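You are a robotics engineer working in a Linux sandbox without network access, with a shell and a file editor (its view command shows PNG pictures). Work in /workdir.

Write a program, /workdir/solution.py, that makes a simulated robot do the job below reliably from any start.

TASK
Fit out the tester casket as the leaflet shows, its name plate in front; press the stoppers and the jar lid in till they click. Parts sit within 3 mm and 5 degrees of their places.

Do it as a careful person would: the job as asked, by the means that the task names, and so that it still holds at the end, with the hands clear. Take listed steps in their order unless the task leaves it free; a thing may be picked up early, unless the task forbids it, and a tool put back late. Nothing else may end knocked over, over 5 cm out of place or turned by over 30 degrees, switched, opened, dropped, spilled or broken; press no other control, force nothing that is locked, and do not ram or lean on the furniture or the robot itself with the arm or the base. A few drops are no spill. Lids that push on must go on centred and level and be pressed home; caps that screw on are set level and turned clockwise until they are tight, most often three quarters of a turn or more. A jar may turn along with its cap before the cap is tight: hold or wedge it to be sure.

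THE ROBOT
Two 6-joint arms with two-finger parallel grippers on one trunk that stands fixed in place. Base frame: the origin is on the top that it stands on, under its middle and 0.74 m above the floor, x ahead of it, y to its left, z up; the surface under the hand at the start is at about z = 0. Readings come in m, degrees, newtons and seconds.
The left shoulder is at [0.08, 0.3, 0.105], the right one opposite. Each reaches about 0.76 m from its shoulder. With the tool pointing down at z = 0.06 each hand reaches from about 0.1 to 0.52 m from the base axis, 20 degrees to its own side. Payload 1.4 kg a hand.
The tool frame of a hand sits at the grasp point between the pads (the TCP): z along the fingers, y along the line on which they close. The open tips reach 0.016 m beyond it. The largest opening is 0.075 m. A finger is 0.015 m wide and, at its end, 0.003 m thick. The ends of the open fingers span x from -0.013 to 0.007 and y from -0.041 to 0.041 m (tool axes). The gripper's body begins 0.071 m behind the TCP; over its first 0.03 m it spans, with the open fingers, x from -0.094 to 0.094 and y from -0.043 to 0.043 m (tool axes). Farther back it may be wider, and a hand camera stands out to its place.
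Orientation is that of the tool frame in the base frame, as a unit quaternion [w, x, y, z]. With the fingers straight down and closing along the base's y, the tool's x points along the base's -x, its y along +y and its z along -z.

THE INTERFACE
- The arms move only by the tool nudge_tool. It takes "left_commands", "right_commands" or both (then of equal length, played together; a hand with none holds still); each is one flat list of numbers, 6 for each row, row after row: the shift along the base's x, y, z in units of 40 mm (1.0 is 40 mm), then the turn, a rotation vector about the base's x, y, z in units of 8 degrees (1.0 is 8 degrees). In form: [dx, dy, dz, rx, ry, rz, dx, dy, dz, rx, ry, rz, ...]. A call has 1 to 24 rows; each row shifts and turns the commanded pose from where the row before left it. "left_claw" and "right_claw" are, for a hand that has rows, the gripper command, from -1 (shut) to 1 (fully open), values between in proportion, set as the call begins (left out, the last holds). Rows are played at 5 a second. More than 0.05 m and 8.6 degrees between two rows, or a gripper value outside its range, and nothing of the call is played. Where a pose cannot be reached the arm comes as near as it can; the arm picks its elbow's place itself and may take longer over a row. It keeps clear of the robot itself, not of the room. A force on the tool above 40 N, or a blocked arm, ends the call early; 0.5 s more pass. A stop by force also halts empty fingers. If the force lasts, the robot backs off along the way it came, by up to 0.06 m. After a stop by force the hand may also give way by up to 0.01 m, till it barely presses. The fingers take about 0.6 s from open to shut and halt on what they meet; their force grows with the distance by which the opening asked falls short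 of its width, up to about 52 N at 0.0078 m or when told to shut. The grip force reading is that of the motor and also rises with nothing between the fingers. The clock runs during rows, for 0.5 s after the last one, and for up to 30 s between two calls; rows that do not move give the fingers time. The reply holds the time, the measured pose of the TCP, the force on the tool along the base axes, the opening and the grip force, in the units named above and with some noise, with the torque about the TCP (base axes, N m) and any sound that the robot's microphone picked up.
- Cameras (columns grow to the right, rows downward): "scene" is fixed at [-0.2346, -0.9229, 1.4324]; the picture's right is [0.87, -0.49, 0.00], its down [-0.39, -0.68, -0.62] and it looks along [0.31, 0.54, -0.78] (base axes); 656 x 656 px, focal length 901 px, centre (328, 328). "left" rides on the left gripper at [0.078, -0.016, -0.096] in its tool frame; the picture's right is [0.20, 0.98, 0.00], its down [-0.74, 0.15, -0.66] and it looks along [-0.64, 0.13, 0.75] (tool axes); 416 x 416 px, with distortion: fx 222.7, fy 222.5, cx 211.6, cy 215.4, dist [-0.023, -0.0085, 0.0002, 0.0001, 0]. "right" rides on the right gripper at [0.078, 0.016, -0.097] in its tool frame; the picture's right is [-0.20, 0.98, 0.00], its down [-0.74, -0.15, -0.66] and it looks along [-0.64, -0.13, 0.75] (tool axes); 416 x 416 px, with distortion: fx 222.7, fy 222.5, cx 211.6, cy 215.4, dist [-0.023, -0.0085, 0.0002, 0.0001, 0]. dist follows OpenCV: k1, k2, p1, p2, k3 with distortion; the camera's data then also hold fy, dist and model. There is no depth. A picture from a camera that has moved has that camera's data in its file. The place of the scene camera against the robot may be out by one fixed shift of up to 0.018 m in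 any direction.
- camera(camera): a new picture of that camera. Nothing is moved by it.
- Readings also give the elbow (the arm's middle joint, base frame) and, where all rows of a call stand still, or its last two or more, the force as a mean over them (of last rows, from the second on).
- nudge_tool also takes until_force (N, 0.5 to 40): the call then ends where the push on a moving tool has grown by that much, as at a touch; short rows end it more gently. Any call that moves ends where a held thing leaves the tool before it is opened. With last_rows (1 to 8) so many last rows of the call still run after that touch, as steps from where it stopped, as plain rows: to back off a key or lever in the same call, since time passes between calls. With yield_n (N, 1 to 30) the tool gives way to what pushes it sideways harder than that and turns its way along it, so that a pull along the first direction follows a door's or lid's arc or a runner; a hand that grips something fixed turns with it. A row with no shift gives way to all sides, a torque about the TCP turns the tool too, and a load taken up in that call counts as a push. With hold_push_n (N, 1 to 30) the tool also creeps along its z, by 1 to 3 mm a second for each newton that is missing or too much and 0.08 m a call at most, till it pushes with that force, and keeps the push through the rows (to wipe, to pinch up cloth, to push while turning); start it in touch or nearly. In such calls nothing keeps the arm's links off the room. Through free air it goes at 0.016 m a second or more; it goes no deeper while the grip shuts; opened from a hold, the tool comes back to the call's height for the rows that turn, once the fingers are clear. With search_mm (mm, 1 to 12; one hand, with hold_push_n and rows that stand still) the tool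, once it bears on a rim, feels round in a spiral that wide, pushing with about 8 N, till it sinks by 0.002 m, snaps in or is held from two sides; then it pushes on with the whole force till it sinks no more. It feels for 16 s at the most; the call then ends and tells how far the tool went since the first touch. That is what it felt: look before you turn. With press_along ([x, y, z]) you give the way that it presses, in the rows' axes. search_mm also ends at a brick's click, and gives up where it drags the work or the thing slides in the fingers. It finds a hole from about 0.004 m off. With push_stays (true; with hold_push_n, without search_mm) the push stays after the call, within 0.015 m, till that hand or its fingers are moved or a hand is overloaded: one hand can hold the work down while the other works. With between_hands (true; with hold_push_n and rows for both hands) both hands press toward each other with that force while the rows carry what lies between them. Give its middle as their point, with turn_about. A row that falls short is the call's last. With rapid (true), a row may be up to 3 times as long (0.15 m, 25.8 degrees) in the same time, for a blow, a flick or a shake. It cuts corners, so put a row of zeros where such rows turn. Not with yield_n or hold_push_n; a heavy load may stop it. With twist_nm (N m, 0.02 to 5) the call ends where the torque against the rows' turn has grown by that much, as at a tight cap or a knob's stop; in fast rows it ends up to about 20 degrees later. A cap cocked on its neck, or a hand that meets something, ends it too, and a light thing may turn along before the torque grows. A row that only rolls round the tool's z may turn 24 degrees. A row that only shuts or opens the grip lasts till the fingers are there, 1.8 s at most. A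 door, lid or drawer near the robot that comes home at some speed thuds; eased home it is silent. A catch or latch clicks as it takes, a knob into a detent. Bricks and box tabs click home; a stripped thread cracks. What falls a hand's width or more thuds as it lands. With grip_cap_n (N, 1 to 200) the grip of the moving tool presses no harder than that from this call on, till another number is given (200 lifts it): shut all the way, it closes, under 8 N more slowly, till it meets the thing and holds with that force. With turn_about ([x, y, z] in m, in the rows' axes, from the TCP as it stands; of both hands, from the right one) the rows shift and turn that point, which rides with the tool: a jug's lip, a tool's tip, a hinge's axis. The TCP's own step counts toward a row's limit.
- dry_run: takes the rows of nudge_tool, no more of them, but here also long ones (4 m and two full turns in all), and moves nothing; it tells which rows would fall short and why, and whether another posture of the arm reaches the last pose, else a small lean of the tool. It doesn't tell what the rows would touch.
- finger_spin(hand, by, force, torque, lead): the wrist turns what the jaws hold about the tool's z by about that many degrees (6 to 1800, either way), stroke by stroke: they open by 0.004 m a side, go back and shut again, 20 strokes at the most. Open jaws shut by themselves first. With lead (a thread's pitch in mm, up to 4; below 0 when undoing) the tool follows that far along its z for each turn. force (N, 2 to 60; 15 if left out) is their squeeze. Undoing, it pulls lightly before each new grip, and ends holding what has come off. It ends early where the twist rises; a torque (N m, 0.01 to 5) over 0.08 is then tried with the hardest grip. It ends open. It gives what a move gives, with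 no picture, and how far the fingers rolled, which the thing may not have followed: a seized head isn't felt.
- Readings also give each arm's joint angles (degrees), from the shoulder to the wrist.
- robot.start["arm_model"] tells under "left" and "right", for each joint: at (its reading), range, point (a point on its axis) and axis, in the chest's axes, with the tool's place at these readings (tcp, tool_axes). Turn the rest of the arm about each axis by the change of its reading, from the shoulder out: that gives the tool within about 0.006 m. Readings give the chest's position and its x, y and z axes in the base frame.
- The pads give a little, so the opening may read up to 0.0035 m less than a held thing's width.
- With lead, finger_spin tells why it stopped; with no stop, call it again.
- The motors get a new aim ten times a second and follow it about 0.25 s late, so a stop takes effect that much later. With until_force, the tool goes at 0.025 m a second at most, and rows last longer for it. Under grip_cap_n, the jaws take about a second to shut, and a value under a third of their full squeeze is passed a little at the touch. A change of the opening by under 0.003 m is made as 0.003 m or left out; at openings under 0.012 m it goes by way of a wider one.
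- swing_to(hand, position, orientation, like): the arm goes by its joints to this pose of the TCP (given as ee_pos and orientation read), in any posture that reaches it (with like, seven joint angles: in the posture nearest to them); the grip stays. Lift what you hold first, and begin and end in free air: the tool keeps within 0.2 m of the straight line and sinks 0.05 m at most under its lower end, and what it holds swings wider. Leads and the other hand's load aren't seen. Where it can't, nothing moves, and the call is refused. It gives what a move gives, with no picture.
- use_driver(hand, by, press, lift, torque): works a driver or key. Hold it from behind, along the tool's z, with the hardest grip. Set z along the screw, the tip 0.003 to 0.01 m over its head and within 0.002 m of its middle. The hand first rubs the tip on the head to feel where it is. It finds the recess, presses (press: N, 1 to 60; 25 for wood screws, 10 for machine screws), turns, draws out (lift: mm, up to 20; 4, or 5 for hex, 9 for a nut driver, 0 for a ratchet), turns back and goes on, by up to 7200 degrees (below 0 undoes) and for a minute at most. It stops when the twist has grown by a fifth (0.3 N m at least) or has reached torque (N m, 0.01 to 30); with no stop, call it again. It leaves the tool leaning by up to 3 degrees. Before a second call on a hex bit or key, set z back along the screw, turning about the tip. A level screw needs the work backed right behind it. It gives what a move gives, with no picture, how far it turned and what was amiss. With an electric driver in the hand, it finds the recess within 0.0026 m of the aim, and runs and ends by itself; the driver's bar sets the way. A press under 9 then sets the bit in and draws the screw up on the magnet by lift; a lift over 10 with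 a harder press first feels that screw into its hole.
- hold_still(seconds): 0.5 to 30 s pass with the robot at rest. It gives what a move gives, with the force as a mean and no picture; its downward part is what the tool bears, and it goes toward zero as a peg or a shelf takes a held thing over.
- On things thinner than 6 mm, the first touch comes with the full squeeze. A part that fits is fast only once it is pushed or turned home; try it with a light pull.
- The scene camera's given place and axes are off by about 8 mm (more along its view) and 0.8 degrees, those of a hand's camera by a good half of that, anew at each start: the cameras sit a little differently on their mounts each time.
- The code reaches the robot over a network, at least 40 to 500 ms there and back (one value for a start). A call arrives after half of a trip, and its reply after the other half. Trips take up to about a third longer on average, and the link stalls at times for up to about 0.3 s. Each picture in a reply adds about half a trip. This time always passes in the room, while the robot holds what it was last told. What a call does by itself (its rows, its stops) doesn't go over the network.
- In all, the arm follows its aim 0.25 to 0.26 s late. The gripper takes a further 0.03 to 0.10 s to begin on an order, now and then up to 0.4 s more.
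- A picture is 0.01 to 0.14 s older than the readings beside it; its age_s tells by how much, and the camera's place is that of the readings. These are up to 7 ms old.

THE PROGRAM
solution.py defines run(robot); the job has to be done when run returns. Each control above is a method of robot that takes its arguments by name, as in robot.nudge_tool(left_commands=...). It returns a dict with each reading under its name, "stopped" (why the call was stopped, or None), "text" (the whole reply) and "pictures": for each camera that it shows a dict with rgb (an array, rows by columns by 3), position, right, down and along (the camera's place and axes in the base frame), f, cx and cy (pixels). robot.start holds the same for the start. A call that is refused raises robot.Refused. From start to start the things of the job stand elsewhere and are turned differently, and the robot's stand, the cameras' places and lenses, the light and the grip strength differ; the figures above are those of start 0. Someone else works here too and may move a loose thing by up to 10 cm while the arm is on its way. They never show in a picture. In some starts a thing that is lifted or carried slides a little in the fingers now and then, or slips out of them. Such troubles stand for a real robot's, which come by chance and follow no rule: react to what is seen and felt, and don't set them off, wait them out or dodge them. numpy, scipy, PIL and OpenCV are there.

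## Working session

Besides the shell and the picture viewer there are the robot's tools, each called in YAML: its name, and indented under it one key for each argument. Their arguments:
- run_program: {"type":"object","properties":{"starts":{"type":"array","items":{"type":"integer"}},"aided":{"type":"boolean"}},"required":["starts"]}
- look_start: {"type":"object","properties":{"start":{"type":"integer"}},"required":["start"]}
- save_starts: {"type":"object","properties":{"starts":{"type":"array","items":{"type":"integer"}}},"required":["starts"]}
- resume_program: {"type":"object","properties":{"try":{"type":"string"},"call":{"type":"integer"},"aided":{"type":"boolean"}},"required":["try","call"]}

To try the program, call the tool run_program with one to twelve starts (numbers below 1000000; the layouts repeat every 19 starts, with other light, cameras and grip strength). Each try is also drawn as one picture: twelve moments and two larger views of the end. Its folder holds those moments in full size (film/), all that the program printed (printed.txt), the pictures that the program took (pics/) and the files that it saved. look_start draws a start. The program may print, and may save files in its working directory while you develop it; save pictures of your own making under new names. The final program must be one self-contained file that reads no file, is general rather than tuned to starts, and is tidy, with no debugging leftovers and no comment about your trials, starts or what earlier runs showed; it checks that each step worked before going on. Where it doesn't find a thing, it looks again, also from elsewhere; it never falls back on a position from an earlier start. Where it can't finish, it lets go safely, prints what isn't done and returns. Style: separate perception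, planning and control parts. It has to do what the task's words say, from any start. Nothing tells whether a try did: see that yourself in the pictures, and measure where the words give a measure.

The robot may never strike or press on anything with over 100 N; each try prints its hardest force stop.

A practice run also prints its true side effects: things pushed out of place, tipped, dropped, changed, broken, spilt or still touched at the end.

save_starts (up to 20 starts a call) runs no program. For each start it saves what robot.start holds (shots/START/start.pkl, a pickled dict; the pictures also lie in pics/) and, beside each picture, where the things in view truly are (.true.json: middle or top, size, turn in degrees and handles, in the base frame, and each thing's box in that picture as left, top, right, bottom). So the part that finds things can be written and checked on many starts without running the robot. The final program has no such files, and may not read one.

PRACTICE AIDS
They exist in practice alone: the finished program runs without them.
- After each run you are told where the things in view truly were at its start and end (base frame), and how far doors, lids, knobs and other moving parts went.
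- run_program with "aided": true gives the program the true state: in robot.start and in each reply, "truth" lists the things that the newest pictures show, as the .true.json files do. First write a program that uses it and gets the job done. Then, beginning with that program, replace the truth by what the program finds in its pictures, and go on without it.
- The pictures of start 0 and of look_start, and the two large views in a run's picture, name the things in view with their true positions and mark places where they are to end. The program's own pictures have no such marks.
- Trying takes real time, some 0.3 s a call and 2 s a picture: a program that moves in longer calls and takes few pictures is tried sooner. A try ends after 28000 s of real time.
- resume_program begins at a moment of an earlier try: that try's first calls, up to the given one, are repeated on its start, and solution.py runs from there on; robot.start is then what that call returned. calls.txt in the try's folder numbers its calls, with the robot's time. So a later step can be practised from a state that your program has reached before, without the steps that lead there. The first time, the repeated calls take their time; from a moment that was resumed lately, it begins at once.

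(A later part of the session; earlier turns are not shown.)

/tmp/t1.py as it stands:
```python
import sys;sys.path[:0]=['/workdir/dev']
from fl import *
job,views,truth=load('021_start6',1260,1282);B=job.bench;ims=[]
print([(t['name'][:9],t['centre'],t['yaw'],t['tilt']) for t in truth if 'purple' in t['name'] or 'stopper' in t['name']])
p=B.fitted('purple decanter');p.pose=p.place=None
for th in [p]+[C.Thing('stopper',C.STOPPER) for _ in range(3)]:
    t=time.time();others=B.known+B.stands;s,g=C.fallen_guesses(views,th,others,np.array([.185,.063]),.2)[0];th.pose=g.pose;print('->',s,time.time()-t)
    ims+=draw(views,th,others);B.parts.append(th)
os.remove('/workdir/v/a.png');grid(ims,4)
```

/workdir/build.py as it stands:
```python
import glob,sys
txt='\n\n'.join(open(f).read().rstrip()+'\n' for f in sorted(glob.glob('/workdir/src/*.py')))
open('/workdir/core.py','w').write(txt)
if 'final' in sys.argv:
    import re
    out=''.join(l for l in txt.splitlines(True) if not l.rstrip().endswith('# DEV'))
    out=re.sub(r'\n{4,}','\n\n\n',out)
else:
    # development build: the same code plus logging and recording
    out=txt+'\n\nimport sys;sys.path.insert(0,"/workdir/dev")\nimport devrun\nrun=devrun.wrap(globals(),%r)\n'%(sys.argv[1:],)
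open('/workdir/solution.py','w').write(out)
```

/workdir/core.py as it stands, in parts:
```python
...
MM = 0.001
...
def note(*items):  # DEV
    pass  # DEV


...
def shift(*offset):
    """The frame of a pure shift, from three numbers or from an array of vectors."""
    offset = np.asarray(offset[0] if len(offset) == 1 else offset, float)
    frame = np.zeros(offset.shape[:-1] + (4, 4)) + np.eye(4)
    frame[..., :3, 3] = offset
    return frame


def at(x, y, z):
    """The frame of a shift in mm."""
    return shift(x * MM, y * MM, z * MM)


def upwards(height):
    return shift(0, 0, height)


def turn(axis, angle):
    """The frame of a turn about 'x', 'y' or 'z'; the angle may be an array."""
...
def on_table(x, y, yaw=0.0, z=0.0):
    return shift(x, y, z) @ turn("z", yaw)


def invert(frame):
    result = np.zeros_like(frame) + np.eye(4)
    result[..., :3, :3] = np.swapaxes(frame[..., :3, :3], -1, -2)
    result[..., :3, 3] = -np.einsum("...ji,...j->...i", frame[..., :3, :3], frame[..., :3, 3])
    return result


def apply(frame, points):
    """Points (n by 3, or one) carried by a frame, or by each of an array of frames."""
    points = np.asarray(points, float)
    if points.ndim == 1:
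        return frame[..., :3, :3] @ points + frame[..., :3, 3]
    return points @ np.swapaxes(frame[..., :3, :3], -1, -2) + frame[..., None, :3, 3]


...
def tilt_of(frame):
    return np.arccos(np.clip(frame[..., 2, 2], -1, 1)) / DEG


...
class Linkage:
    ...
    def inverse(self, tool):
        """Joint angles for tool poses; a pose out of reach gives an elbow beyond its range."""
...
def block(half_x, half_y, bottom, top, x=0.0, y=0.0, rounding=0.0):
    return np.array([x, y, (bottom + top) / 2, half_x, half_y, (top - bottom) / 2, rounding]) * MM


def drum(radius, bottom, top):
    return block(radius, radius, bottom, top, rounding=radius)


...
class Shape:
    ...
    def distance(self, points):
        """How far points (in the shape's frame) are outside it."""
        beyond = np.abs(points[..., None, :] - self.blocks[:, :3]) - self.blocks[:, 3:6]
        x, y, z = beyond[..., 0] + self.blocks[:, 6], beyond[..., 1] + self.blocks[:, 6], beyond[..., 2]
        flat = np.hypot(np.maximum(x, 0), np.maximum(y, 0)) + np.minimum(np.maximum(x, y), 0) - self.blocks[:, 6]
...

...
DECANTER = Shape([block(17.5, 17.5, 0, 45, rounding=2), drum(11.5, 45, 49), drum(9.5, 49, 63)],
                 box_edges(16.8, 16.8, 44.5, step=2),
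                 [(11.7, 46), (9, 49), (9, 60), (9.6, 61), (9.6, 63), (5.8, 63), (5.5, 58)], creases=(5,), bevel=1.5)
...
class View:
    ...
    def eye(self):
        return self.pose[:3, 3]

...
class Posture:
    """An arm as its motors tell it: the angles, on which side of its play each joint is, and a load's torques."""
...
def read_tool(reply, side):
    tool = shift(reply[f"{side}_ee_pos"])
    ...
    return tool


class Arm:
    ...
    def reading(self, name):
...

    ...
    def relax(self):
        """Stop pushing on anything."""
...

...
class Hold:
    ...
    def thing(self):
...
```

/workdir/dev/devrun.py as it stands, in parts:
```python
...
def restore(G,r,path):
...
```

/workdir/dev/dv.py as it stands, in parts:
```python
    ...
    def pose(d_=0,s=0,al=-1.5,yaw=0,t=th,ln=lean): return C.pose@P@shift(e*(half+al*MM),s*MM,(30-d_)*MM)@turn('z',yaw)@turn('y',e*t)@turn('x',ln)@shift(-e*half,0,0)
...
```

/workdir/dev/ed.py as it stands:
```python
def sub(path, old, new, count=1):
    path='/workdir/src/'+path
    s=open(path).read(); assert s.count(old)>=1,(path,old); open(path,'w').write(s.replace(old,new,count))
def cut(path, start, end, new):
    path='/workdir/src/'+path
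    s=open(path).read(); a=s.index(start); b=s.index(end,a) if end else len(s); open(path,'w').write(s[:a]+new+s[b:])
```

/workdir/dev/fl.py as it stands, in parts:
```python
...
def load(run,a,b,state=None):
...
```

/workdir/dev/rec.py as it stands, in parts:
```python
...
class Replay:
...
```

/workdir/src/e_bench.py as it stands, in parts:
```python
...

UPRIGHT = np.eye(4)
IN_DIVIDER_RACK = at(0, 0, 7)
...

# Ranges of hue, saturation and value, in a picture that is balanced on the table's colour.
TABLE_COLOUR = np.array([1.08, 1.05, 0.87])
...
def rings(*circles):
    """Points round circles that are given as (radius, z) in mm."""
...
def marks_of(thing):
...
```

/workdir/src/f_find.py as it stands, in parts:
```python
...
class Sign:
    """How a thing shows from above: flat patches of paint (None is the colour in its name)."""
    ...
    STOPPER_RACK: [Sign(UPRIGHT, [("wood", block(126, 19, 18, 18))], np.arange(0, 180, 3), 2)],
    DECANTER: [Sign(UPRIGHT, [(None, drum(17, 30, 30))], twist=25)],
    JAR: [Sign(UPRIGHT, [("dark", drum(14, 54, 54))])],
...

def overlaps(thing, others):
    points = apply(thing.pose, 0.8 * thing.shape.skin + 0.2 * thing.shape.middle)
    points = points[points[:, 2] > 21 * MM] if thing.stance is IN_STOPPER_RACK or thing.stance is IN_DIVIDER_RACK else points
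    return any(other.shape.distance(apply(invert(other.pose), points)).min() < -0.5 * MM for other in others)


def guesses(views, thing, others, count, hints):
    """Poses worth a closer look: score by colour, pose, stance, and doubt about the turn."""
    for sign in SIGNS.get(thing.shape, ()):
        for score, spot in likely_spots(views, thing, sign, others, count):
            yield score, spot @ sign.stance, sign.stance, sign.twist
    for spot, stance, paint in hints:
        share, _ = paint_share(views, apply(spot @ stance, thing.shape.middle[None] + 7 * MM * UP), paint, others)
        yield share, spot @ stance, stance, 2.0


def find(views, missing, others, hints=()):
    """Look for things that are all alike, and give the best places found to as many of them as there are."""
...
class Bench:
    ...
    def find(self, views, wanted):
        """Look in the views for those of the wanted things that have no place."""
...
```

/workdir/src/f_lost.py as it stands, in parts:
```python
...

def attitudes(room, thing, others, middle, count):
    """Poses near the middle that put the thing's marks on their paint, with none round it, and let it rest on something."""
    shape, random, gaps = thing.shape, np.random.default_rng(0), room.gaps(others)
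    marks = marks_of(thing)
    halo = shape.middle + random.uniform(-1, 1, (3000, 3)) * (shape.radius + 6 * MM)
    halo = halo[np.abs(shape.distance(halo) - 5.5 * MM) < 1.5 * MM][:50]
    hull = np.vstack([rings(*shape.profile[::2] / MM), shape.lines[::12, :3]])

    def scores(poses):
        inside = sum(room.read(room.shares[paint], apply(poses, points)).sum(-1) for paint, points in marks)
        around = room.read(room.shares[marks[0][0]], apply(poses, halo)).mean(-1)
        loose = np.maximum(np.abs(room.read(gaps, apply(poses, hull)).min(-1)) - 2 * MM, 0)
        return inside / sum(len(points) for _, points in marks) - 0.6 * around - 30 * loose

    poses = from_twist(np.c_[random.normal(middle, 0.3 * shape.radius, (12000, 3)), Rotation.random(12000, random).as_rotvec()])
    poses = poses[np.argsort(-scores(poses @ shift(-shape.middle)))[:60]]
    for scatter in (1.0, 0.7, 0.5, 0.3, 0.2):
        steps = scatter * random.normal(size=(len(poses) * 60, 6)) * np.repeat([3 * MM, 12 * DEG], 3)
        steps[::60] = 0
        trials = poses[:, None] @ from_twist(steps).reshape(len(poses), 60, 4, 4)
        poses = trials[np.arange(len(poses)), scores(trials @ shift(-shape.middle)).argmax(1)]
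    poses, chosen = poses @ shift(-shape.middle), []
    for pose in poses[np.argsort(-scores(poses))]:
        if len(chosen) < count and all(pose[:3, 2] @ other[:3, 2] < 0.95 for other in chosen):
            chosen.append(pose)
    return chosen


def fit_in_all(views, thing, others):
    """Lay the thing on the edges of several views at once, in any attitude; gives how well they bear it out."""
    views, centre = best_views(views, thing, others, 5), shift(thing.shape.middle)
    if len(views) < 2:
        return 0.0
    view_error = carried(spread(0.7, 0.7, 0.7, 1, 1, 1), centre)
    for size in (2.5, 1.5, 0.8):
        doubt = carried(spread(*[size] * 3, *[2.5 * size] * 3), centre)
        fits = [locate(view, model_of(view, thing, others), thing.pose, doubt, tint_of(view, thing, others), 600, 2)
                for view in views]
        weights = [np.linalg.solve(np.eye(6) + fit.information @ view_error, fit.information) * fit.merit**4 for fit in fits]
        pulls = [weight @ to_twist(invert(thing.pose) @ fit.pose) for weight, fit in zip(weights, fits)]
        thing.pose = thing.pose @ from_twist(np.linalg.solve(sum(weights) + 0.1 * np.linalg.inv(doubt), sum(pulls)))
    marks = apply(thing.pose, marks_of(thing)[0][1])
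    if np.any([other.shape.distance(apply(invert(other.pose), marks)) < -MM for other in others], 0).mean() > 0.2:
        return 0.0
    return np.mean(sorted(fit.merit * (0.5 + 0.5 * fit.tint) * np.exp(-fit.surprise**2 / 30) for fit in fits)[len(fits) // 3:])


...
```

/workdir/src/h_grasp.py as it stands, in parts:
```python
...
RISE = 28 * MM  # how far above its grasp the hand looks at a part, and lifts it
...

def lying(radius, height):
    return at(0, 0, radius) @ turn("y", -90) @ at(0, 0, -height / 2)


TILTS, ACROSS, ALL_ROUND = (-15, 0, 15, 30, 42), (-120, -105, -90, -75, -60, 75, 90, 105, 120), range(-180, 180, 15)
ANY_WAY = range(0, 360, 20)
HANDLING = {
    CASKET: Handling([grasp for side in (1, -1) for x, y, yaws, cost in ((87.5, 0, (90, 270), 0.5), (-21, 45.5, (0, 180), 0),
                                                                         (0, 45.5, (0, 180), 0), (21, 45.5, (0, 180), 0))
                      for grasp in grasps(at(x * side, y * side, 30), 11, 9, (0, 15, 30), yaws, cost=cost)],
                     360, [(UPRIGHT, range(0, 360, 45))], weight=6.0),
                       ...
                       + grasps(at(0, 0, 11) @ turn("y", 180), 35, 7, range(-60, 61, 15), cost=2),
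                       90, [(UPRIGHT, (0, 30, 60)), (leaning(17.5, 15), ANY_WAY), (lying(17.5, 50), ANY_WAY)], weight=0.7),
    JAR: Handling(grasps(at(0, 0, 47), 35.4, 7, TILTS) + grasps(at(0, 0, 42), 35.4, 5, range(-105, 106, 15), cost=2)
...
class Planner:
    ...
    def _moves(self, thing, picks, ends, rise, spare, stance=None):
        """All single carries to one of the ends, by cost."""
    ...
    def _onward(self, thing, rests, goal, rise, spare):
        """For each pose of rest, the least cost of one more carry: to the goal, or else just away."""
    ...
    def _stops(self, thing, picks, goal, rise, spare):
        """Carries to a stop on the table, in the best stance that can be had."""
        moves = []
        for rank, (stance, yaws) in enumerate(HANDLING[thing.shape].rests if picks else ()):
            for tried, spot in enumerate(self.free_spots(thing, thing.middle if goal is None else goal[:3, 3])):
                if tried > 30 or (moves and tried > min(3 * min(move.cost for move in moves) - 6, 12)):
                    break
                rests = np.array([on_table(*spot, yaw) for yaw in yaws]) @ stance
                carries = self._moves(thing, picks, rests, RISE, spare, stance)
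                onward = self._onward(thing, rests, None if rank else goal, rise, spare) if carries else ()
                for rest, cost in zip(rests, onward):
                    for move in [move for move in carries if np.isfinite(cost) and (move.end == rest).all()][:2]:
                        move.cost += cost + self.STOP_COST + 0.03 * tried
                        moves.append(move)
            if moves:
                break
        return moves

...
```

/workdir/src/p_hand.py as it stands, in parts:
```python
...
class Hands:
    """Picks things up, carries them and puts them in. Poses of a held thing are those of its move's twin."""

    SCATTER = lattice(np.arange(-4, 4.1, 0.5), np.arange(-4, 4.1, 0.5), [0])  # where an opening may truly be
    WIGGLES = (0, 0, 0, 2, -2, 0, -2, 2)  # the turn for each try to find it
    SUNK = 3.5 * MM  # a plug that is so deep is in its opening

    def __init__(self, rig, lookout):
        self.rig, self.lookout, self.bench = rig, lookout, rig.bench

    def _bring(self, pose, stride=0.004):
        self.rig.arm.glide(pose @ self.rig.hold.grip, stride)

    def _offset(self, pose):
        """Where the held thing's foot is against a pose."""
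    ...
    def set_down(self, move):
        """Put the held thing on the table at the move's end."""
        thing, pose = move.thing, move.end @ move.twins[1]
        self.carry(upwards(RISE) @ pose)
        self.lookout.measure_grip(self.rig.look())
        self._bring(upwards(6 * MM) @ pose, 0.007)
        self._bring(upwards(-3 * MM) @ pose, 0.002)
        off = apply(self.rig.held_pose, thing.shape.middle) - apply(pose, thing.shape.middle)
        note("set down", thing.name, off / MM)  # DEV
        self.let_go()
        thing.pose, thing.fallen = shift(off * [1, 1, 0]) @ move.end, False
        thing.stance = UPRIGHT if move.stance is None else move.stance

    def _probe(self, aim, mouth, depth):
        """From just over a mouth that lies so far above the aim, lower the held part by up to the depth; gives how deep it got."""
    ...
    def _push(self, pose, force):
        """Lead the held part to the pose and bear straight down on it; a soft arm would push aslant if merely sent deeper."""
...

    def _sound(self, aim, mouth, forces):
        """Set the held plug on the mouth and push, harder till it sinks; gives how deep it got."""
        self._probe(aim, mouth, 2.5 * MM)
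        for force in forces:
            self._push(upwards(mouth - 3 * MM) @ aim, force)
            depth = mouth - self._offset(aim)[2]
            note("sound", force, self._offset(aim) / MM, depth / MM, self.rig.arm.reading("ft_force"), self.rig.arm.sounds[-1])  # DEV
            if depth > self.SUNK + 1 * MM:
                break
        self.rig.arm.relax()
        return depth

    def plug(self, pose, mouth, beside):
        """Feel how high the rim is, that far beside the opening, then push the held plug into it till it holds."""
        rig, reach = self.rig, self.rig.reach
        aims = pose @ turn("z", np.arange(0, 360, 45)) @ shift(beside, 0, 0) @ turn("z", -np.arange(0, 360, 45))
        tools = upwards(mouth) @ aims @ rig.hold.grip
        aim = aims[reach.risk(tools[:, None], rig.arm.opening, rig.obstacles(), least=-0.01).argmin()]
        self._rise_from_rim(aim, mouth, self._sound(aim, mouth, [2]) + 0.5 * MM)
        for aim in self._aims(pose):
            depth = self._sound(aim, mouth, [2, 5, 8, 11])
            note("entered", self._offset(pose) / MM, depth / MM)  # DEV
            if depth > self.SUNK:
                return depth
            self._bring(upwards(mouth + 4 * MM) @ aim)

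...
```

```bash
cd /workdir && awk '$1>=353 && $1<=392 || $1>=545 && $1<=640' runs/022_start13/log.txt | grep -v -E "entered|casket|find " | cut -c1-150; for s in 9 10 11 12 13; do awk '/ STEP stopper| STEP lid/{printf "\n"; r=1} / sound /{d=$0; sub(/.*\] -?[0-9.]+ \[.*/,"",d); match($0,/\] -?[0-9.]+ \[/); v=substr($0,RSTART+2,RLENGTH-4); if($3==2) printf " | "; printf "%.1f ", v}' runs/022_start$s/log.txt; done
```

```text
353 measure jar 0.86 0.59 144 [-0.4 1.0 -0.1] [-0.022 -0.046 0.000] |T [0.227 -0.060 0.038] 82 0
353 in jar [-1.0 -0.4 -0.2] |T [0.227 -0.060 0.038] 82 0
353 STEP blue decanter (t 692 cpu 56)
353 plan blue decanter left 6.00 False tilt 60.00 2 [0.152 0.105] [0.250 0.239]
356 measure blue decanter 0.95 0.91 166 [0.190 0.770 -0.519] [-0.576 0.059 -0.199] |T [0.130 0.128 0.018] -64 90
361 measure blue decanter 0.71 0.87 173 [0.7 -1.2 0.4] [-2.0 0.6 2.4] |T [0.130 0.128 0.018] -64 90
364 took blue decanter [-0.2 0.3 -0.3 -0.1 -0.2 -0.3]
365 width 34.40
371 grip blue decanter 0.56 0.85 124 [-1.0 0.0 -0.3 1.0 -0.1 -0.6] |T [0.251 0.230 0.060] -80 19
373 set down blue decanter [-2.4 -2.6 0.8]
376 plan blue decanter left 0.32 True tilt 15.00 0.00 [0.248 0.237] [0.229 -0.020]
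379 measure blue decanter 0.51 0.78 167 [-2.8 17.3 -0.2] [-0.3 -0.1 1.5] |T [0.249 0.239 0.032] -79 0
384 measure blue decanter 0.63 0.78 135 [0.001 0.715 -0.005] [-0.5 0.0 1.3] |T [0.249 0.239 0.032] -79 0
389 took blue decanter [0.4 0.1 -0.2 -0.1 0.1 0.0]
390 width 17.30
546 set down blue decanter [-1.5 -0.1 -5.1]
553 measure funnel 0.88 0.80 93 [-0.4 -1.4 -0.0] [-0.062 0.074 0.001] |T [0.187 -0.062 0.038] -48 0
553 measure jar 0.93 0.92 170 [-0.4 -3.2 -0.8] [0.022 0.371 -0.040] |T [0.227 -0.064 0.038] 78 0
553 STEP blue decanter (t 1019 cpu 65)
553 plan blue decanter right 0.42 True tilt 15.00 0.00 [0.338 -0.060] [0.230 -0.020]
557 measure blue decanter 0.40 0.53 151 [-8.7 -19.3 -0.2] [0.0 -0.2 2.0] |T [0.307 -0.096 0.018] -60 90
557 LOST blue decanter [0.338 -0.060 0.000]
567 fallen blue decanter 0.69 [0.309 -0.096 0.018] [-0.9 -0.5 -0.2] 0.73
567 fallen blue decanter 0.57 [0.308 -0.096 0.019] [-0.9 -0.5 -0.2] 0.72
567 fallen blue decanter 0.13 [0.496 -0.205 0.088] [0.5 -0.3 -0.8] 0.60
567 fallen blue decanter 0.12 [0.480 -0.200 0.081] [0.743 -0.594 -0.308] 0.39
567 fallen blue decanter 0.12 [0.488 -0.022 0.084] [0.5 -0.0 -0.9] 0.17
579 fallen blue decanter 0.67 [0.308 -0.095 0.014] [-0.9 -0.5 -0.1] 0.67
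579 fallen blue decanter 0.57 [0.307 -0.095 0.015] [-0.9 -0.5 -0.1] 0.64
579 FOUND blue decanter [0.308 -0.095 0.014] [-0.9 -0.5 -0.1] True |T [0.307 -0.096 0.018] -60 90
579 plan blue decanter right 6.41 False tilt 45.00 2 [0.335 -0.079] [0.310 -0.045]
581 measure blue decanter 0.85 0.90 131 [0.280 0.322 -0.025] [-0.7 1.1 -1.3] |T [0.307 -0.096 0.018] -60 90
585 measure blue decanter 0.65 0.84 103 [2.0 0.8 0.6] [-0.6 -5.2 2.8] |T [0.307 -0.096 0.018] -60 90
591 took blue decanter [-20.2 2.8 -0.2 -0.4 -4.1 0.4]
593 plan blue decanter right 5.79 False tilt 45.00 2 [0.337 -0.078] [0.310 -0.045]
596 measure blue decanter 0.85 0.92 203 [10.9 9.9 -1.0] [-0.6 3.6 -0.8] |T [0.320 -0.085 0.018] -58 90
596 plan blue decanter right 4.99 False tilt 60.00 2 [0.348 -0.068] [0.355 -0.074]
598 measure blue decanter 0.91 0.92 174 [-0.316 0.351 -0.676] [-0.373 -0.245 -0.128] |T [0.320 -0.085 0.018] -58 90
602 measure blue decanter 0.76 0.86 169 [2.5 1.3 2.7] [-1.4 -0.2 -0.1] |T [0.320 -0.085 0.018] -58 90
606 took blue decanter [-0.1 -0.4 0.2 0.2 0.1 0.0]
607 width 34.60
612 grip blue decanter 0.50 0.84 111 [0.8 0.0 0.6 -0.3 -0.1 0.2] |T [0.352 -0.068 0.067] -149 13
614 set down blue decanter [-2.1 -0.5 -4.9]
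617 plan blue decanter right 0.40 True tilt 15.00 0.00 [0.353 -0.075] [0.230 -0.020]
620 measure blue decanter 0.55 0.78 135 [6.2 -9.9 0.4] [-1.0 -0.1 3.3] |T [0.349 -0.071 0.032] -149 0
625 measure blue decanter 0.62 0.77 133 [0.601 0.350 -0.491] [0.3 0.1 -1.0] |T [0.349 -0.071 0.032] -149 0
629 took blue decanter [0.4 0.4 -0.0 -0.2 0.1 -0.2]
630 width 18.10
634 grip blue decanter 0.67 0.69 87 [-0.5 -0.0 -0.4 -0.1 -0.0 0.1] |T [0.227 -0.012 0.090] 178 15

 | 0.0  | 2.5 3.5 3.0 3.3  | 6.0 
 | 0.7  | 2.8 3.1 4.5 4.2 
 | 1.8  | 3.0 3.9 4.8 
 | 1.1  | 2.8 3.1 3.1 3.1  | 5.4 
 | -0.1  | 2.3 3.0 4.0 3.4  | 5.2 
 | 0.5  | 3.0 4.9 
 | -0.0  | 1.0 1.1 1.1 0.9  | 1.1 0.8 1.3 1.4  | 0.8 0.7 1.0 1.2  | 4.9 
 | 1.0  | 2.2 3.0 4.1 3.4  | 4.7 
 | 0.8  | 2.5 3.4 3.5 3.5  | 4.6 
 | 1.9  | 2.8 2.7 3.8 4.2 
 | -0.8  | 2.5 3.0 3.3 4.2 
 | -0.1  | 2.6 4.7 
 | 0.7  | 3.2 4.4 4.1 4.1 
 | 0.4  | 0.6 0.6 0.4 0.5  | 0.8 0.6 0.5 0.3  | 0.3 0.5 0.5 0.4  | 4.4 4.1 4.6 
 | -0.1  | 0.6 -0.3 -1.3 -2.4  | 2.7 2.8 1.8 2.4  | 4.5 
 | 0.1  | 2.4 3.7 4.0 3.5  | 4.7 
 | 1.6  | 3.1 4.0 4.6 
 | 1.1  | 2.5 2.3 3.1 3.0  | 4.9 
 | 2.5  | 2.8 3.4 4.6 
 | -0.1  | 2.1 3.0 4.0 3.8 
 | 0.1  | 5.0 
 | 1.2  | 3.0 3.1 3.8 3.7 
 | 0.7  | 2.0 1.4 0.5 -0.7  | 2.7 3.4 3.7 3.6 
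 | 0.9  | 0.5 -0.1 -1.3 -2.5  | 3.2 3.2 3.6 3.2  | 5.1 
 | 0.2  | 3.0 4.3 3.3 2.8  | 5.4 
 | 0.5  | 2.5 3.2 3.0 2.4  | 4.6 
 | 0.6  | 2.8 3.5 3.8 3.2  | 5.1 
 | 0.5  | 4.3 4.0 4.3 4.0 
 | 0.9  | 2.9 3.9 3.6 3.7 
 | 0.0  | 2.5 4.5 3.8 3.3  | 5.5 
 | 1.1  | 0.8 0.3 -0.7 -1.6  | 3.0 3.3 4.2 3.5  | 5.7 
 | 1.3  | 3.0 2.7 3.3 2.7  | 5.0 
 | 2.0  | 3.3 3.5 4.6 
 | 1.0  | 2.8 3.0 3.6 3.0  | 5.0 
 | 0.0  | 2.0 4.4 4.0 3.9 
```

```bash
cd /workdir && cat > dev/slides.py <<'EOF'
"""slides.py NNN.. : how far held things moved in the (calibrated) tool frame"""
import sys;sys.path[:0]=['/workdir/dev']
from fl import *
for d in sorted(sum([glob.glob(f'/workdir/runs/{a}_start*') for a in sys.argv[1:]],[])):
    run=d.split('/')[-1];r=rec.Replay(run);job,_=devrun.restore(vars(C),r,sorted(glob.glob(d+'/state*.pkl'))[-1].split('/runs/')[1]);cal=job.rig.calibration
    out=[];n=0
    for side in C.SIDES:
        seg=[]
        for i,(nm,kw,rep) in enumerate(r.log):
            if side+'_ee_pos' not in rep: continue
            if rep[side+'_grasp_force']>15 and rep[side+'_grip_width']>.001:
                tool=cal.tool(C.Posture(side,cal.linkages[side].inverse(C.read_tool(rep,side))))
                for t in rep.get('truth') or []:
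                    p=C.apply(C.invert(tool),t['centre'])
                    if np.linalg.norm(p)<.045 and 'casket' not in t['name'] and abs(p[1])<.006: seg.append((i,t['name'],p*1000,rep[side+'_grip_width']))
            elif seg:
                nm=seg[0][1];P=np.array([s[2] for s in seg if s[1]==nm]);I=[s[0] for s in seg if s[1]==nm];n+=1
                if len(P)>4:
                    dev=P[:8]-P[0];k=np.linalg.norm(dev,axis=1).argmax()
                    if np.linalg.norm(dev[k])>3.2: out.append(f'{I[0]}-{I[k]} {nm[:10]} {np.round(dev[k],1)}')
                seg=[]
    print(run,n,'; '.join(out)[:330])
EOF
python3 dev/slides.py 021 022 2>&1 | tail -8; python3 dev/calls.py 022_start13 88 93 blue | cut -c1-250
```

```text
021_start6 21 
021_start7 21 309-311 copper fun [-1.5  2.1 -1.9]; 209-213 short divi [-3.2 -0.8  0.2]; 242-250 short divi [-3.3  0.4  1.4]; 418-425 red decant [1.2 1.2 5.9]; 942-948 decanter s [ 2.4  1.8 -2.6]
022_start10 22 300-308 oudh jar [-2.8 -1.5  0.4]; 567-573 decanter s [ 4.3  1.9 -3.8]; 667-673 decanter s [ 1.8 -3.5 -3.5]; 848-854 decanter s [ 2.3 -2.4 -4. ]
022_start11 21 369-371 red decant [1.1 1.9 2.4]
022_start12 26 821-826 decanter s [ 2.9 -0.1 -1.6]; 1065-1073 decanter s [2.6 3.1 2.3]; 194-201 long divid [ 3.3  1.1 -0.2]; 622-625 decanter s [ 3.   0.5 -1.6]
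022_start13 27 365-368 blue decan [-0.9 -0.8  3.6]; 1109-1115 decanter s [ 3.8  0.5 -2.1]; 1309-1316 decanter s [ 2.9  0.1 -2.9]
022_start9 22 469-473 red decant [ 1.5  2.5 -1.5]; 499-507 white deca [ 2.7 -1.8 -0.3]; 610-613 decanter s [3.1 2.9 0.8]; 851-855 decanter s [ 3.6  1.4 -0.5]; 896-903 decanter s [ 0.   3.  -4.1]
88 nudge l 3  198.4 [0.1628, 0.0907, 0.0705] 0.0314 [0.0, 0.1, -1.7]   ('blue', [161.0, 85.0, 32.0], 122, 0)
89 nudge l 3  199.8 [0.1617, 0.0946, 0.0684] 0.0314 [0.6, 0.6, 2.6]   ('blue', [161.0, 85.0, 32.0], 122, 0)
90 nudge l 2 -1.0 201.1 [0.1615, 0.0948, 0.0685] 0.0175 [0.3, 0.6, 1.6]   ('blue', [161.0, 85.0, 32.0], 122, 0)
91 nudge l 7  203.0 [0.1623, 0.096, 0.098] 0.0 [0.5, -0.1, -2.6]  stopped in row 7 (left hand): the held thing left the tool; the commanded pose is now the measured one ('blue', [128.0, 129.0, 19.0], -119, 91)
92 swing l 0  203.9 [0.1623, 0.0957, 0.0977] 0.0 [-0.2, 0.2, 0.2]   ('blue', [130.0, 128.0, 18.0], -64, 90)
93 nudge l 2  205.0 [0.1623, 0.0956, 0.0977] 0.0 [0.2, -0.5, -0.8]   ('blue', [130.0, 128.0, 18.0], -64, 90)
```

```bash
cd /workdir && cat > /tmp/e7.py <<'EOF'
import sys; sys.path.insert(0,'/workdir/dev')
from ed import *
cut('p_hand.py','    def _sound(self','    def plug(self','''    def _sound(self, aim, mouth, forces):
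        """Set the held plug on the mouth and push with each of the forces in turn; gives how deep it has got."""
        self._probe(aim, mouth, 2.5 * MM)
        for force in forces:
            self._push(upwards(mouth - 3 * MM) @ aim, force)
            note("sound", force, self._offset(aim) / MM, (mouth - self._offset(aim)[2]) / MM, self.rig.arm.reading("ft_force"), self.rig.arm.sounds[-1])  # DEV
        depth = mouth - self._offset(aim)[2]
        self.rig.arm.relax()
        return depth

''')
sub('p_hand.py','[2, 5, 8, 11]','[2, 5, 8, 2]')
sub('p_hand.py','SUNK = 3.5 * MM','SUNK = 2.4 * MM')
sub('p_hand.py','''        thing.pose, thing.fallen = shift(off * [1, 1, 0]) @ move.end, False
        thing.stance = UPRIGHT if move.stance is None else move.stance''','''        stance = UPRIGHT if move.stance is None else move.stance
        thing.stance, thing.fallen = settled(stance), False
        thing.pose = shift(off * [1, 1, 0]) @ move.end @ invert(stance) @ thing.stance''')
cut('h_grasp.py','def lying(','TILTS, ACROSS','''def settled(stance):
    """The stance that a thing takes when it is let go in this one."""
    return UPRIGHT if tilt_of(stance) < 45 else stance


''')
sub('h_grasp.py','''                rests = np.array([on_table(*spot, yaw) for yaw in yaws]) @ stance
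                carries = self._moves(thing, picks, rests, RISE, spare, stance)
                onward = self._onward(thing, rests, None if rank else goal, rise, spare) if carries else ()
                for rest, cost in zip(rests, onward):''','''                spots = np.array([on_table(*spot, yaw) for yaw in yaws])
                carries = self._moves(thing, picks, spots @ stance, RISE, spare, stance)
                onward = self._onward(thing, spots @ settled(stance), None if rank else goal, rise, spare) if carries else ()
                for rest, cost in zip(spots @ stance, onward):''')
sub('h_grasp.py','(lying(17.5, 50), ANY_WAY)','(LYING_DECANTER, ANY_WAY)')
cut('e_bench.py','UPRIGHT = np.eye(4)','# Ranges of hue','''
def lying(radius, height):
    return at(0, 0, radius) @ turn("y", -90) @ at(0, 0, -height / 2)


UPRIGHT = np.eye(4)
IN_DIVIDER_RACK, IN_STOPPER_RACK = at(0, 0, 7), at(0, 0, 9)
LYING_STOPPER, LYING_DECANTER = lying(9, 36), lying(17.5, 50)

''')
sub('f_find.py','''    DECANTER: [Sign(UPRIGHT, [(None, drum(17, 30, 30))], twist=25)],''','''    DECANTER: [Sign(UPRIGHT, [(None, drum(17, 30, 30))], twist=25),
               Sign(LYING_DECANTER, [(None, block(22, 17, 30, 30, x=2.5)), (None, block(8, 8, 24, 24, x=-30))],
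                    np.arange(0, 360, 10), 8)],''')
sub('f_lost.py','''    marks = apply(thing.pose, marks_of(thing)[0][1])
''','''    lowest = apply(thing.pose, hull_of(thing.shape))[:, 2].min()
    thing.pose = upwards(-lowest * (lowest < 3 * MM)) @ thing.pose
    marks = apply(thing.pose, marks_of(thing)[0][1])
''')
sub('f_lost.py','''    hull = np.vstack([rings(*shape.profile[::2] / MM), shape.lines[::12, :3]])
''','')
sub('f_lost.py','''    marks = marks_of(thing)
    halo''','''    marks, hull = marks_of(thing), hull_of(shape)
    halo''')
sub('f_lost.py','''def attitudes(''','''def hull_of(shape):
    """Points on which a shape may rest."""
    return np.vstack([rings(*shape.profile / MM), shape.lines[::12, :3]])


def attitudes(''')
EOF
python3 /tmp/e7.py && python3 build.py drop && cat > /tmp/t2.py <<'EOF'
import sys;sys.path[:0]=['/workdir/dev']
from fl import *
for run,a,b,nm,st in (('021_start6',1272,1282,'purple',None),('022_start13',95,104,'blue',None),('022_start13',557,567,'blue',None),('022_start13',1,75,'red',76),('022_start9',1,72,'white',80)):
    job,views,truth=load(run,a,b,st);B=job.bench
    print(run,[(t['centre'],t['yaw'],t['tilt']) for t in truth if nm in t['name']])
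    p=[p for p in B.parts if nm in p.name][0];p.pose=p.place=None
    if a==1: views=[v for v in views if v.eye[2]>.22]
    B.find(views,[p]);print('->',p.pose is not None and (p.middle*1000,p.pose[:3,2]))
EOF
python3 /tmp/t2.py
```

```text
021_start6 [([0.216, 0.157, 0.018], 50.0, 90)]
find purple decanter [0.216 0.156] 41.13 0.61 0.69
find purple decanter [0.222 0.154] -61.43 0.51 0.92
find purple decanter [0.217 0.162] 110.07 0.44 0.57
-> False
022_start13 [([0.13, 0.128, 0.018], -64.0, 90)]
find blue decanter [0.134 0.127] -47.32 0.54 0.53
find blue decanter [0.134 0.127] -47.39 0.51 0.53
find blue decanter [0.136 0.124] -48.80 0.67 0.82
-> (array([131.69, 129.03,  17.5 ]), array([-0.66,  0.75,  0.  ]))
022_start13 [([0.307, -0.096, 0.018], -60.0, 90)]
find blue decanter [0.301 -0.102] 0.37 0.59 0.54
find blue decanter [0.318 -0.087] -59.70 0.49 0.55
find blue decanter [0.313 -0.092] 29.95 0.67 0.84
-> (array([307.86, -94.78,  17.5 ]), array([-0.87, -0.5 ,  0.  ]))
022_start13 [([0.539, 0.269, 0.032], 110.0, 0)]
find red decanter [0.542 0.271] 21.72 0.59 0.87
find red decanter [0.542 0.270] -10.00 0.45 0.48
-> (array([541.69, 271.43,  31.5 ]), array([0., 0., 1.]))Traceback (most recent call last):
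  File "/tmp/t2.py", line 4, in <module>
    job,views,truth=load(run,a,b,st);B=job.bench
                    ~~~~^^^^^^^^^^^^
  File "/workdir/dev/fl.py", line 8, in load
    r=rec.Replay(run);st=sorted(p for p in glob.glob(f'/workdir/runs/{run}/state*.pkl') if int(p[-8:-4])<=(state or a))[-1]
                         ~~~~~~~~~~~~~~~~~~~~~~~~~~~~~~~~~~~~~~~~~~~~~~~~~~~~~~~~~~~~~~~~~~~~~~~~~~~~~~~~~~~~~~~~~~~~~~^^^^
IndexError: list index out of range
```

```bash
cd /workdir && cat > /tmp/e8.py <<'EOF'
import sys; sys.path.insert(0,'/workdir/dev')
from ed import *
cut('f_find.py','def overlaps','def guesses','''def overlaps(thing, others):
    """Whether more than a fringe of the thing lies inside the others; a rack's slots do not count."""
    points = apply(thing.pose, 0.8 * thing.shape.skin + 0.2 * thing.shape.middle)
    points = points[points[:, 2] > 21 * MM] if thing.stance is IN_STOPPER_RACK or thing.stance is IN_DIVIDER_RACK else points
    return np.any([other.shape.distance(apply(invert(other.pose), points)) < -0.5 * MM for other in others], 0).mean() > 0.1


''')
sub('f_lost.py','''    marks = apply(thing.pose, marks_of(thing)[0][1])
    if np.any([other.shape.distance(apply(invert(other.pose), marks)) < -MM for other in others], 0).mean() > 0.2:
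''','''    if overlaps(thing, others, 0.2):
''')
sub('f_find.py','def overlaps(thing, others):','def overlaps(thing, others, fringe=0.1):')
sub('f_find.py','for other in others], 0).mean() > 0.1','for other in others], 0).mean() > fringe')
EOF
python3 /tmp/e8.py && python3 build.py drop && sed -i "s/,('022_start9',1,72,'white',80)//" /tmp/t2.py && python3 /tmp/t2.py | grep -e '->' && python3 /tmp/t1.py | grep -e '->'
```

```text
-> (array([215.54, 156.42,  31.5 ]), array([0., 0., 1.]))
-> (array([131.69, 129.03,  17.5 ]), array([-0.66,  0.75,  0.  ]))
-> (array([307.86, -94.78,  17.5 ]), array([-0.87, -0.5 ,  0.  ]))
-> (array([541.69, 271.43,  31.5 ]), array([0., 0., 1.]))
-> 0.5961779021004222 15.118836879730225
-> 0.6220197435324168 18.73954153060913
-> 0.41969212034865006 17.463395833969116
-> 0.4112159754515877 18.594017028808594
```

run_program:
  starts: [14,15,16,17,18]
  aided: true

```text
start 14: the program ran to its end; ended at 2651 s after 1546 calls; force stops 0; side effects: none; picture: runs/023_start14/film.png
truly, at the start (base frame, m): tester casket middle [0.3, 0.1, 0.021], turned -90.0 degrees; long divider middle [0.426, -0.184, 0.022], turned -88.0 degrees; short divider middle [0.376, -0.134, 0.022], turned -88.0 degrees; short divider middle [0.38, -0.238, 0.022], turned -88.0 degrees; short divider middle [0.33, -0.187, 0.022], turned -88.0 degrees; red decanter middle [0.239, 0.237, 0.032], turned -42.0 degrees; green decanter middle [0.493, 0.524, 0.032], turned -112.0 degrees; purple decanter middle [0.431, 0.04, 0.032], turned -93.0 degrees; yellow decanter middle [0.236, 0.359, 0.032], turned -147.0 degrees; white decanter middle [0.123, 0.151, 0.032], turned 113.0 degrees; oudh jar middle [0.421, 0.149, 0.028], turned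 -142.0 degrees; decanter stopper middle [0.183, -0.151, 0.009], turned 160.0 degrees; decanter stopper middle [0.136, -0.004, 0.009], turned 92.0 degrees; decanter stopper middle [0.223, 0.144, 0.009], turned 121.0 degrees; decanter stopper middle [0.24, -0.355, 0.009], turned 113.0 degrees; decanter stopper middle [0.48, -0.163, 0.009], turned 123.0 degrees
truly, at the end (base frame, m): tester casket middle [0.216, 0.062, 0.021], turned -90.0 degrees; long divider middle [0.216, 0.062, 0.025], turned -90.0 degrees; short divider middle [0.216, 0.02, 0.025], turned 180.0 degrees; short divider middle [0.216, 0.062, 0.025], turned -180.0 degrees; short divider middle [0.216, 0.104, 0.025], turned 180.0 degrees; red decanter middle [0.238, 0.124, 0.042], turned -180.0 degrees; green decanter middle [0.237, 0.084, 0.042], turned 89.0 degrees; blue decanter middle [0.236, 0.041, 0.042], turned 90.0 degrees; purple decanter middle [0.194, 0.126, 0.042], turned -90.0 degrees; yellow decanter middle [0.195, 0.084, 0.042], turned 90.0 degrees; white decanter middle [0.197, 0.041, 0.042], turned 90.0 degrees; oudh jar middle [0.237, -0.003, 0.038], turned -148.0 degrees; copper funnel middle [0.193, 0.0, 0.038], turned 8.0 degrees; decanter stopper middle [0.237, 0.084, 0.079], turned -136.0 degrees; decanter stopper middle [0.195, 0.084, 0.079], turned -37.0 degrees; decanter stopper middle [0.238, 0.124, 0.079], turned 34.0 degrees
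Stopped: the lid of the jar has moved. Not done: lid of the jar.
422 DROP red decanter [0.303 0.152 0.099]
424 TROUBLE test drop
424 TROUBLE test drop
calls 1546 t 2651 cpu 253

start 15: the program ran to its end; ended at 631 s after 331 calls; force stops 0; side effects: none; picture: runs/023_start15/film.png
truly, at the start (base frame, m): tester casket middle [0.322, -0.029, 0.021], turned 178.0 degrees; long divider middle [0.426, -0.223, 0.022], turned -95.0 degrees; short divider middle [0.383, -0.167, 0.022], turned -95.0 degrees; short divider middle [0.374, -0.271, 0.022], turned -95.0 degrees; short divider middle [0.331, -0.215, 0.022], turned -95.0 degrees; red decanter middle [0.236, 0.395, 0.032], turned 99.0 degrees; green decanter middle [0.423, 0.28, 0.032], turned -54.0 degrees; blue decanter middle [0.343, 0.287, 0.032], turned 16.0 degrees; purple decanter middle [0.078, 0.05, 0.032], turned 49.0 degrees; yellow decanter middle [0.325, 0.145, 0.032], turned -136.0 degrees; white decanter middle [0.433, 0.172, 0.032], turned -156.0 degrees; oudh jar middle [0.442, 0.086, 0.028], turned -171.0 degrees; copper funnel middle [0.48, 0.389, 0.028], turned 105.0 degrees; decanter stopper middle [0.159, 0.05, 0.009], turned -29.0 degrees; decanter stopper middle [0.156, -0.354, 0.009], turned -174.0 degrees; decanter stopper middle [0.285, -0.449, 0.009], turned 73.0 degrees
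truly, at the end (base frame, m): tester casket middle [0.214, 0.001, 0.021], turned -90.0 degrees; long divider middle [0.214, 0.001, 0.025], turned -90.0 degrees; short divider middle [0.214, 0.0, 0.025], turned 180.0 degrees; short divider middle [0.214, -0.041, 0.025], turned -180.0 degrees; short divider middle [0.214, 0.042, 0.025], turned -180.0 degrees; red decanter middle [0.236, 0.395, 0.032], turned 99.0 degrees; green decanter middle [0.424, 0.28, 0.032], turned -55.0 degrees; blue decanter middle [0.342, 0.287, 0.032], turned 16.0 degrees; purple decanter middle [0.078, 0.05, 0.032], turned 49.0 degrees; yellow decanter middle [0.325, 0.145, 0.032], turned -136.0 degrees; white decanter middle [0.433, 0.172, 0.032], turned -156.0 degrees; oudh jar middle [0.442, 0.086, 0.028], turned -171.0 degrees; copper funnel middle [0.394, 0.271, 0.01], turned -172.0 degrees; decanter stopper middle [0.19, 0.187, 0.009], turned 70.0 degrees; decanter stopper middle [0.156, -0.354, 0.009], turned -174.0 degrees; decanter stopper middle [0.285, -0.449, 0.009], turned 73.0 degrees
Stopped: no way to carry the funnel. Not done: funnel, jar, blue decanter, green decanter, red decanter, white decanter, yellow decanter, purple decanter, stopper of the white decanter, stopper of the yellow decanter, stopper of the purple decanter, stopper of the blue decanter, stopper of the green decanter, stopper of the red decanter, lid of the jar.
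291 DROP funnel [0.382 0.165 0.108]
293 TROUBLE test drop
293 TROUBLE test drop
calls 331 t 631 cpu 63

start 16: the program ran to its end; ended at 770 s after 404 calls; force stops 0; side effects: none; picture: runs/023_start16/film.png
truly, at the start (base frame, m): tester casket middle [0.359, -0.093, 0.021], turned -172.0 degrees; long divider middle [0.414, -0.386, 0.022], turned -86.0 degrees; short divider middle [0.362, -0.338, 0.022], turned -86.0 degrees; short divider middle [0.369, -0.441, 0.022], turned -86.0 degrees; short divider middle [0.318, -0.393, 0.022], turned -86.0 degrees; red decanter middle [0.125, 0.168, 0.032], turned 173.0 degrees; green decanter middle [0.17, -0.082, 0.032], turned -42.0 degrees; blue decanter middle [0.443, 0.195, 0.032], turned 9.0 degrees; purple decanter middle [0.274, 0.235, 0.032], turned 131.0 degrees; yellow decanter middle [0.423, -0.194, 0.032], turned 0.0 degrees; white decanter middle [0.255, 0.102, 0.032], turned -47.0 degrees; oudh jar middle [0.383, 0.094, 0.028], turned -174.0 degrees; copper funnel middle [0.433, 0.298, 0.028], turned 19.0 degrees; decanter stopper middle [0.201, -0.014, 0.009], turned -122.0 degrees; decanter stopper middle [0.51, -0.396, 0.009], turned 52.0 degrees; decanter stopper middle [0.202, -0.172, 0.009], turned -31.0 degrees
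truly, at the end (base frame, m): tester casket middle [0.212, 0.001, 0.021], turned -90.0 degrees; long divider middle [0.211, 0.001, 0.025], turned 90.0 degrees; short divider middle [0.211, 0.043, 0.025], turned 0.0 degrees; short divider middle [0.211, -0.041, 0.025], turned 0.0 degrees; short divider middle [0.211, 0.001, 0.025], turned 0.0 degrees; red decanter middle [0.125, 0.168, 0.032], turned 173.0 degrees; green decanter middle [0.099, -0.123, 0.032], turned -30.0 degrees; blue decanter middle [0.443, 0.195, 0.032], turned 9.0 degrees; purple decanter middle [0.274, 0.235, 0.032], turned 131.0 degrees; yellow decanter middle [0.423, -0.194, 0.032], turned 0.0 degrees; white decanter middle [0.22, 0.167, 0.032], turned -120.0 degrees; oudh jar middle [0.383, 0.094, 0.028], turned -174.0 degrees; copper funnel middle [0.397, 0.073, 0.01], turned -46.0 degrees; decanter stopper middle [0.32, 0.039, 0.009], turned 130.0 degrees; decanter stopper middle [0.51, -0.396, 0.009], turned 52.0 degrees; decanter stopper middle [0.464, -0.377, 0.009], turned 115.0 degrees
Stopped: no way to carry the funnel. Not done: funnel, jar, blue decanter, green decanter, red decanter, white decanter, yellow decanter, purple decanter, stopper of the white decanter, stopper of the yellow decanter, stopper of the purple decanter, stopper of the blue decanter, stopper of the green decanter, stopper of the red decanter, lid of the jar.
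89 DROP green decanter [0.132 -0.100 0.030]
91 TROUBLE test drop
94 LOST green decanter [0.132 -0.101 0.030]
calls 404 t 770 cpu 72

start 17: the program ran to its end; ended at 3380 s after 1915 calls; force stops 0; side effects: none; picture: runs/023_start17/film.png
truly, at the start (base frame, m): tester casket middle [0.35, 0.05, 0.021], turned -90.0 degrees; long divider middle [0.504, -0.231, 0.022], turned -96.0 degrees; short divider middle [0.461, -0.174, 0.022], turned -96.0 degrees; short divider middle [0.451, -0.278, 0.022], turned -96.0 degrees; short divider middle [0.408, -0.221, 0.022], turned -96.0 degrees; red decanter middle [0.229, 0.329, 0.032], turned -76.0 degrees; green decanter middle [0.541, 0.322, 0.032], turned 23.0 degrees; blue decanter middle [0.384, 0.209, 0.032], turned -159.0 degrees; purple decanter middle [0.308, 0.207, 0.032], turned -15.0 degrees; white decanter middle [0.363, 0.294, 0.032], turned 164.0 degrees; oudh jar middle [0.483, 0.194, 0.028], turned -143.0 degrees; copper funnel middle [0.475, 0.038, 0.028], turned 157.0 degrees; decanter stopper middle [0.268, -0.03, 0.009], turned 103.0 degrees; decanter stopper middle [0.234, -0.042, 0.009], turned 1.0 degrees; decanter stopper middle [0.187, 0.036, 0.009], turned -149.0 degrees; decanter stopper middle [0.401, -0.392, 0.009], turned 20.0 degrees
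truly, at the end (base frame, m): tester casket middle [0.209, 0.009, 0.021], turned -90.0 degrees; long divider middle [0.209, 0.009, 0.025], turned 90.0 degrees; short divider middle [0.209, -0.033, 0.025], turned 180.0 degrees; short divider middle [0.209, 0.052, 0.025], turned -180.0 degrees; short divider middle [0.209, 0.009, 0.025], turned -180.0 degrees; red decanter middle [0.229, 0.074, 0.042], turned -90.0 degrees; green decanter middle [0.228, 0.029, 0.042], turned -90.0 degrees; blue decanter middle [0.229, -0.012, 0.042], turned 90.0 degrees; purple decanter middle [0.187, 0.074, 0.042], turned 0.0 degrees; yellow decanter middle [0.187, 0.032, 0.042], turned -90.0 degrees; white decanter middle [0.188, -0.013, 0.042], turned 88.0 degrees; oudh jar middle [0.228, -0.055, 0.038], turned 28.0 degrees; copper funnel middle [0.189, -0.052, 0.038], turned 65.0 degrees; decanter stopper middle [0.228, 0.029, 0.079], turned -75.0 degrees; decanter stopper middle [0.187, 0.074, 0.079], turned -106.0 degrees; decanter stopper middle [0.188, -0.013, 0.079], turned -75.0 degrees
510 DROP red decanter [0.271 0.286 0.053]
512 TROUBLE test drop
512 TROUBLE test drop
calls 1915 t 3380 cpu 196

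start 18: the program ran to its end; ended at 2673 s after 1419 calls; force stops 0; side effects: none; picture: runs/023_start18/film.png
truly, at the start (base frame, m): tester casket middle [0.287, 0.125, 0.021], turned 15.0 degrees; long divider middle [0.465, -0.146, 0.022], turned -96.0 degrees; short divider middle [0.423, -0.089, 0.022], turned -96.0 degrees; short divider middle [0.412, -0.193, 0.022], turned -96.0 degrees; short divider middle [0.37, -0.136, 0.022], turned -96.0 degrees; red decanter middle [0.454, 0.02, 0.032], turned -132.0 degrees; green decanter middle [0.446, 0.172, 0.032], turned 108.0 degrees; blue decanter middle [0.309, 0.431, 0.032], turned 95.0 degrees; purple decanter middle [0.432, 0.268, 0.032], turned -107.0 degrees; yellow decanter middle [0.155, 0.388, 0.032], turned -81.0 degrees; white decanter middle [0.283, 0.293, 0.032], turned -31.0 degrees; oudh jar middle [0.206, 0.244, 0.028], turned -14.0 degrees; copper funnel middle [0.368, 0.338, 0.028], turned -56.0 degrees; decanter stopper middle [0.22, -0.238, 0.009], turned 52.0 degrees; decanter stopper middle [0.308, -0.067, 0.009], turned -173.0 degrees; decanter stopper middle [0.538, -0.259, 0.009], turned -39.0 degrees
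truly, at the end (base frame, m): tester casket middle [0.208, -0.002, 0.021], turned -90.0 degrees; long divider middle [0.208, -0.002, 0.025], turned -90.0 degrees; short divider middle [0.208, -0.044, 0.025], turned -180.0 degrees; short divider middle [0.208, 0.04, 0.025], turned -180.0 degrees; short divider middle [0.208, -0.002, 0.025], turned -180.0 degrees; red decanter middle [0.227, 0.061, 0.042], turned -180.0 degrees; green decanter middle [0.229, 0.02, 0.042], turned -89.0 degrees; blue decanter middle [0.23, -0.022, 0.042], turned 0.0 degrees; purple decanter middle [0.187, 0.062, 0.042], turned -1.0 degrees; yellow decanter middle [0.186, 0.019, 0.042], turned -3.0 degrees; white decanter middle [0.187, -0.024, 0.042], turned -179.0 degrees; oudh jar middle [0.227, -0.064, 0.038], turned 17.0 degrees; copper funnel middle [0.188, -0.066, 0.038], turned -125.0 degrees; decanter stopper middle [0.187, 0.062, 0.079], turned 106.0 degrees; decanter stopper middle [0.186, 0.019, 0.079], turned 60.0 degrees; decanter stopper middle [0.227, 0.06, 0.079], turned 14.0 degrees
125 DROP stopper [0.196 -0.146 0.038]
127 TROUBLE test drop
130 LOST stopper [0.195 -0.147 0.038]
calls 1419 t 2673 cpu 184
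```

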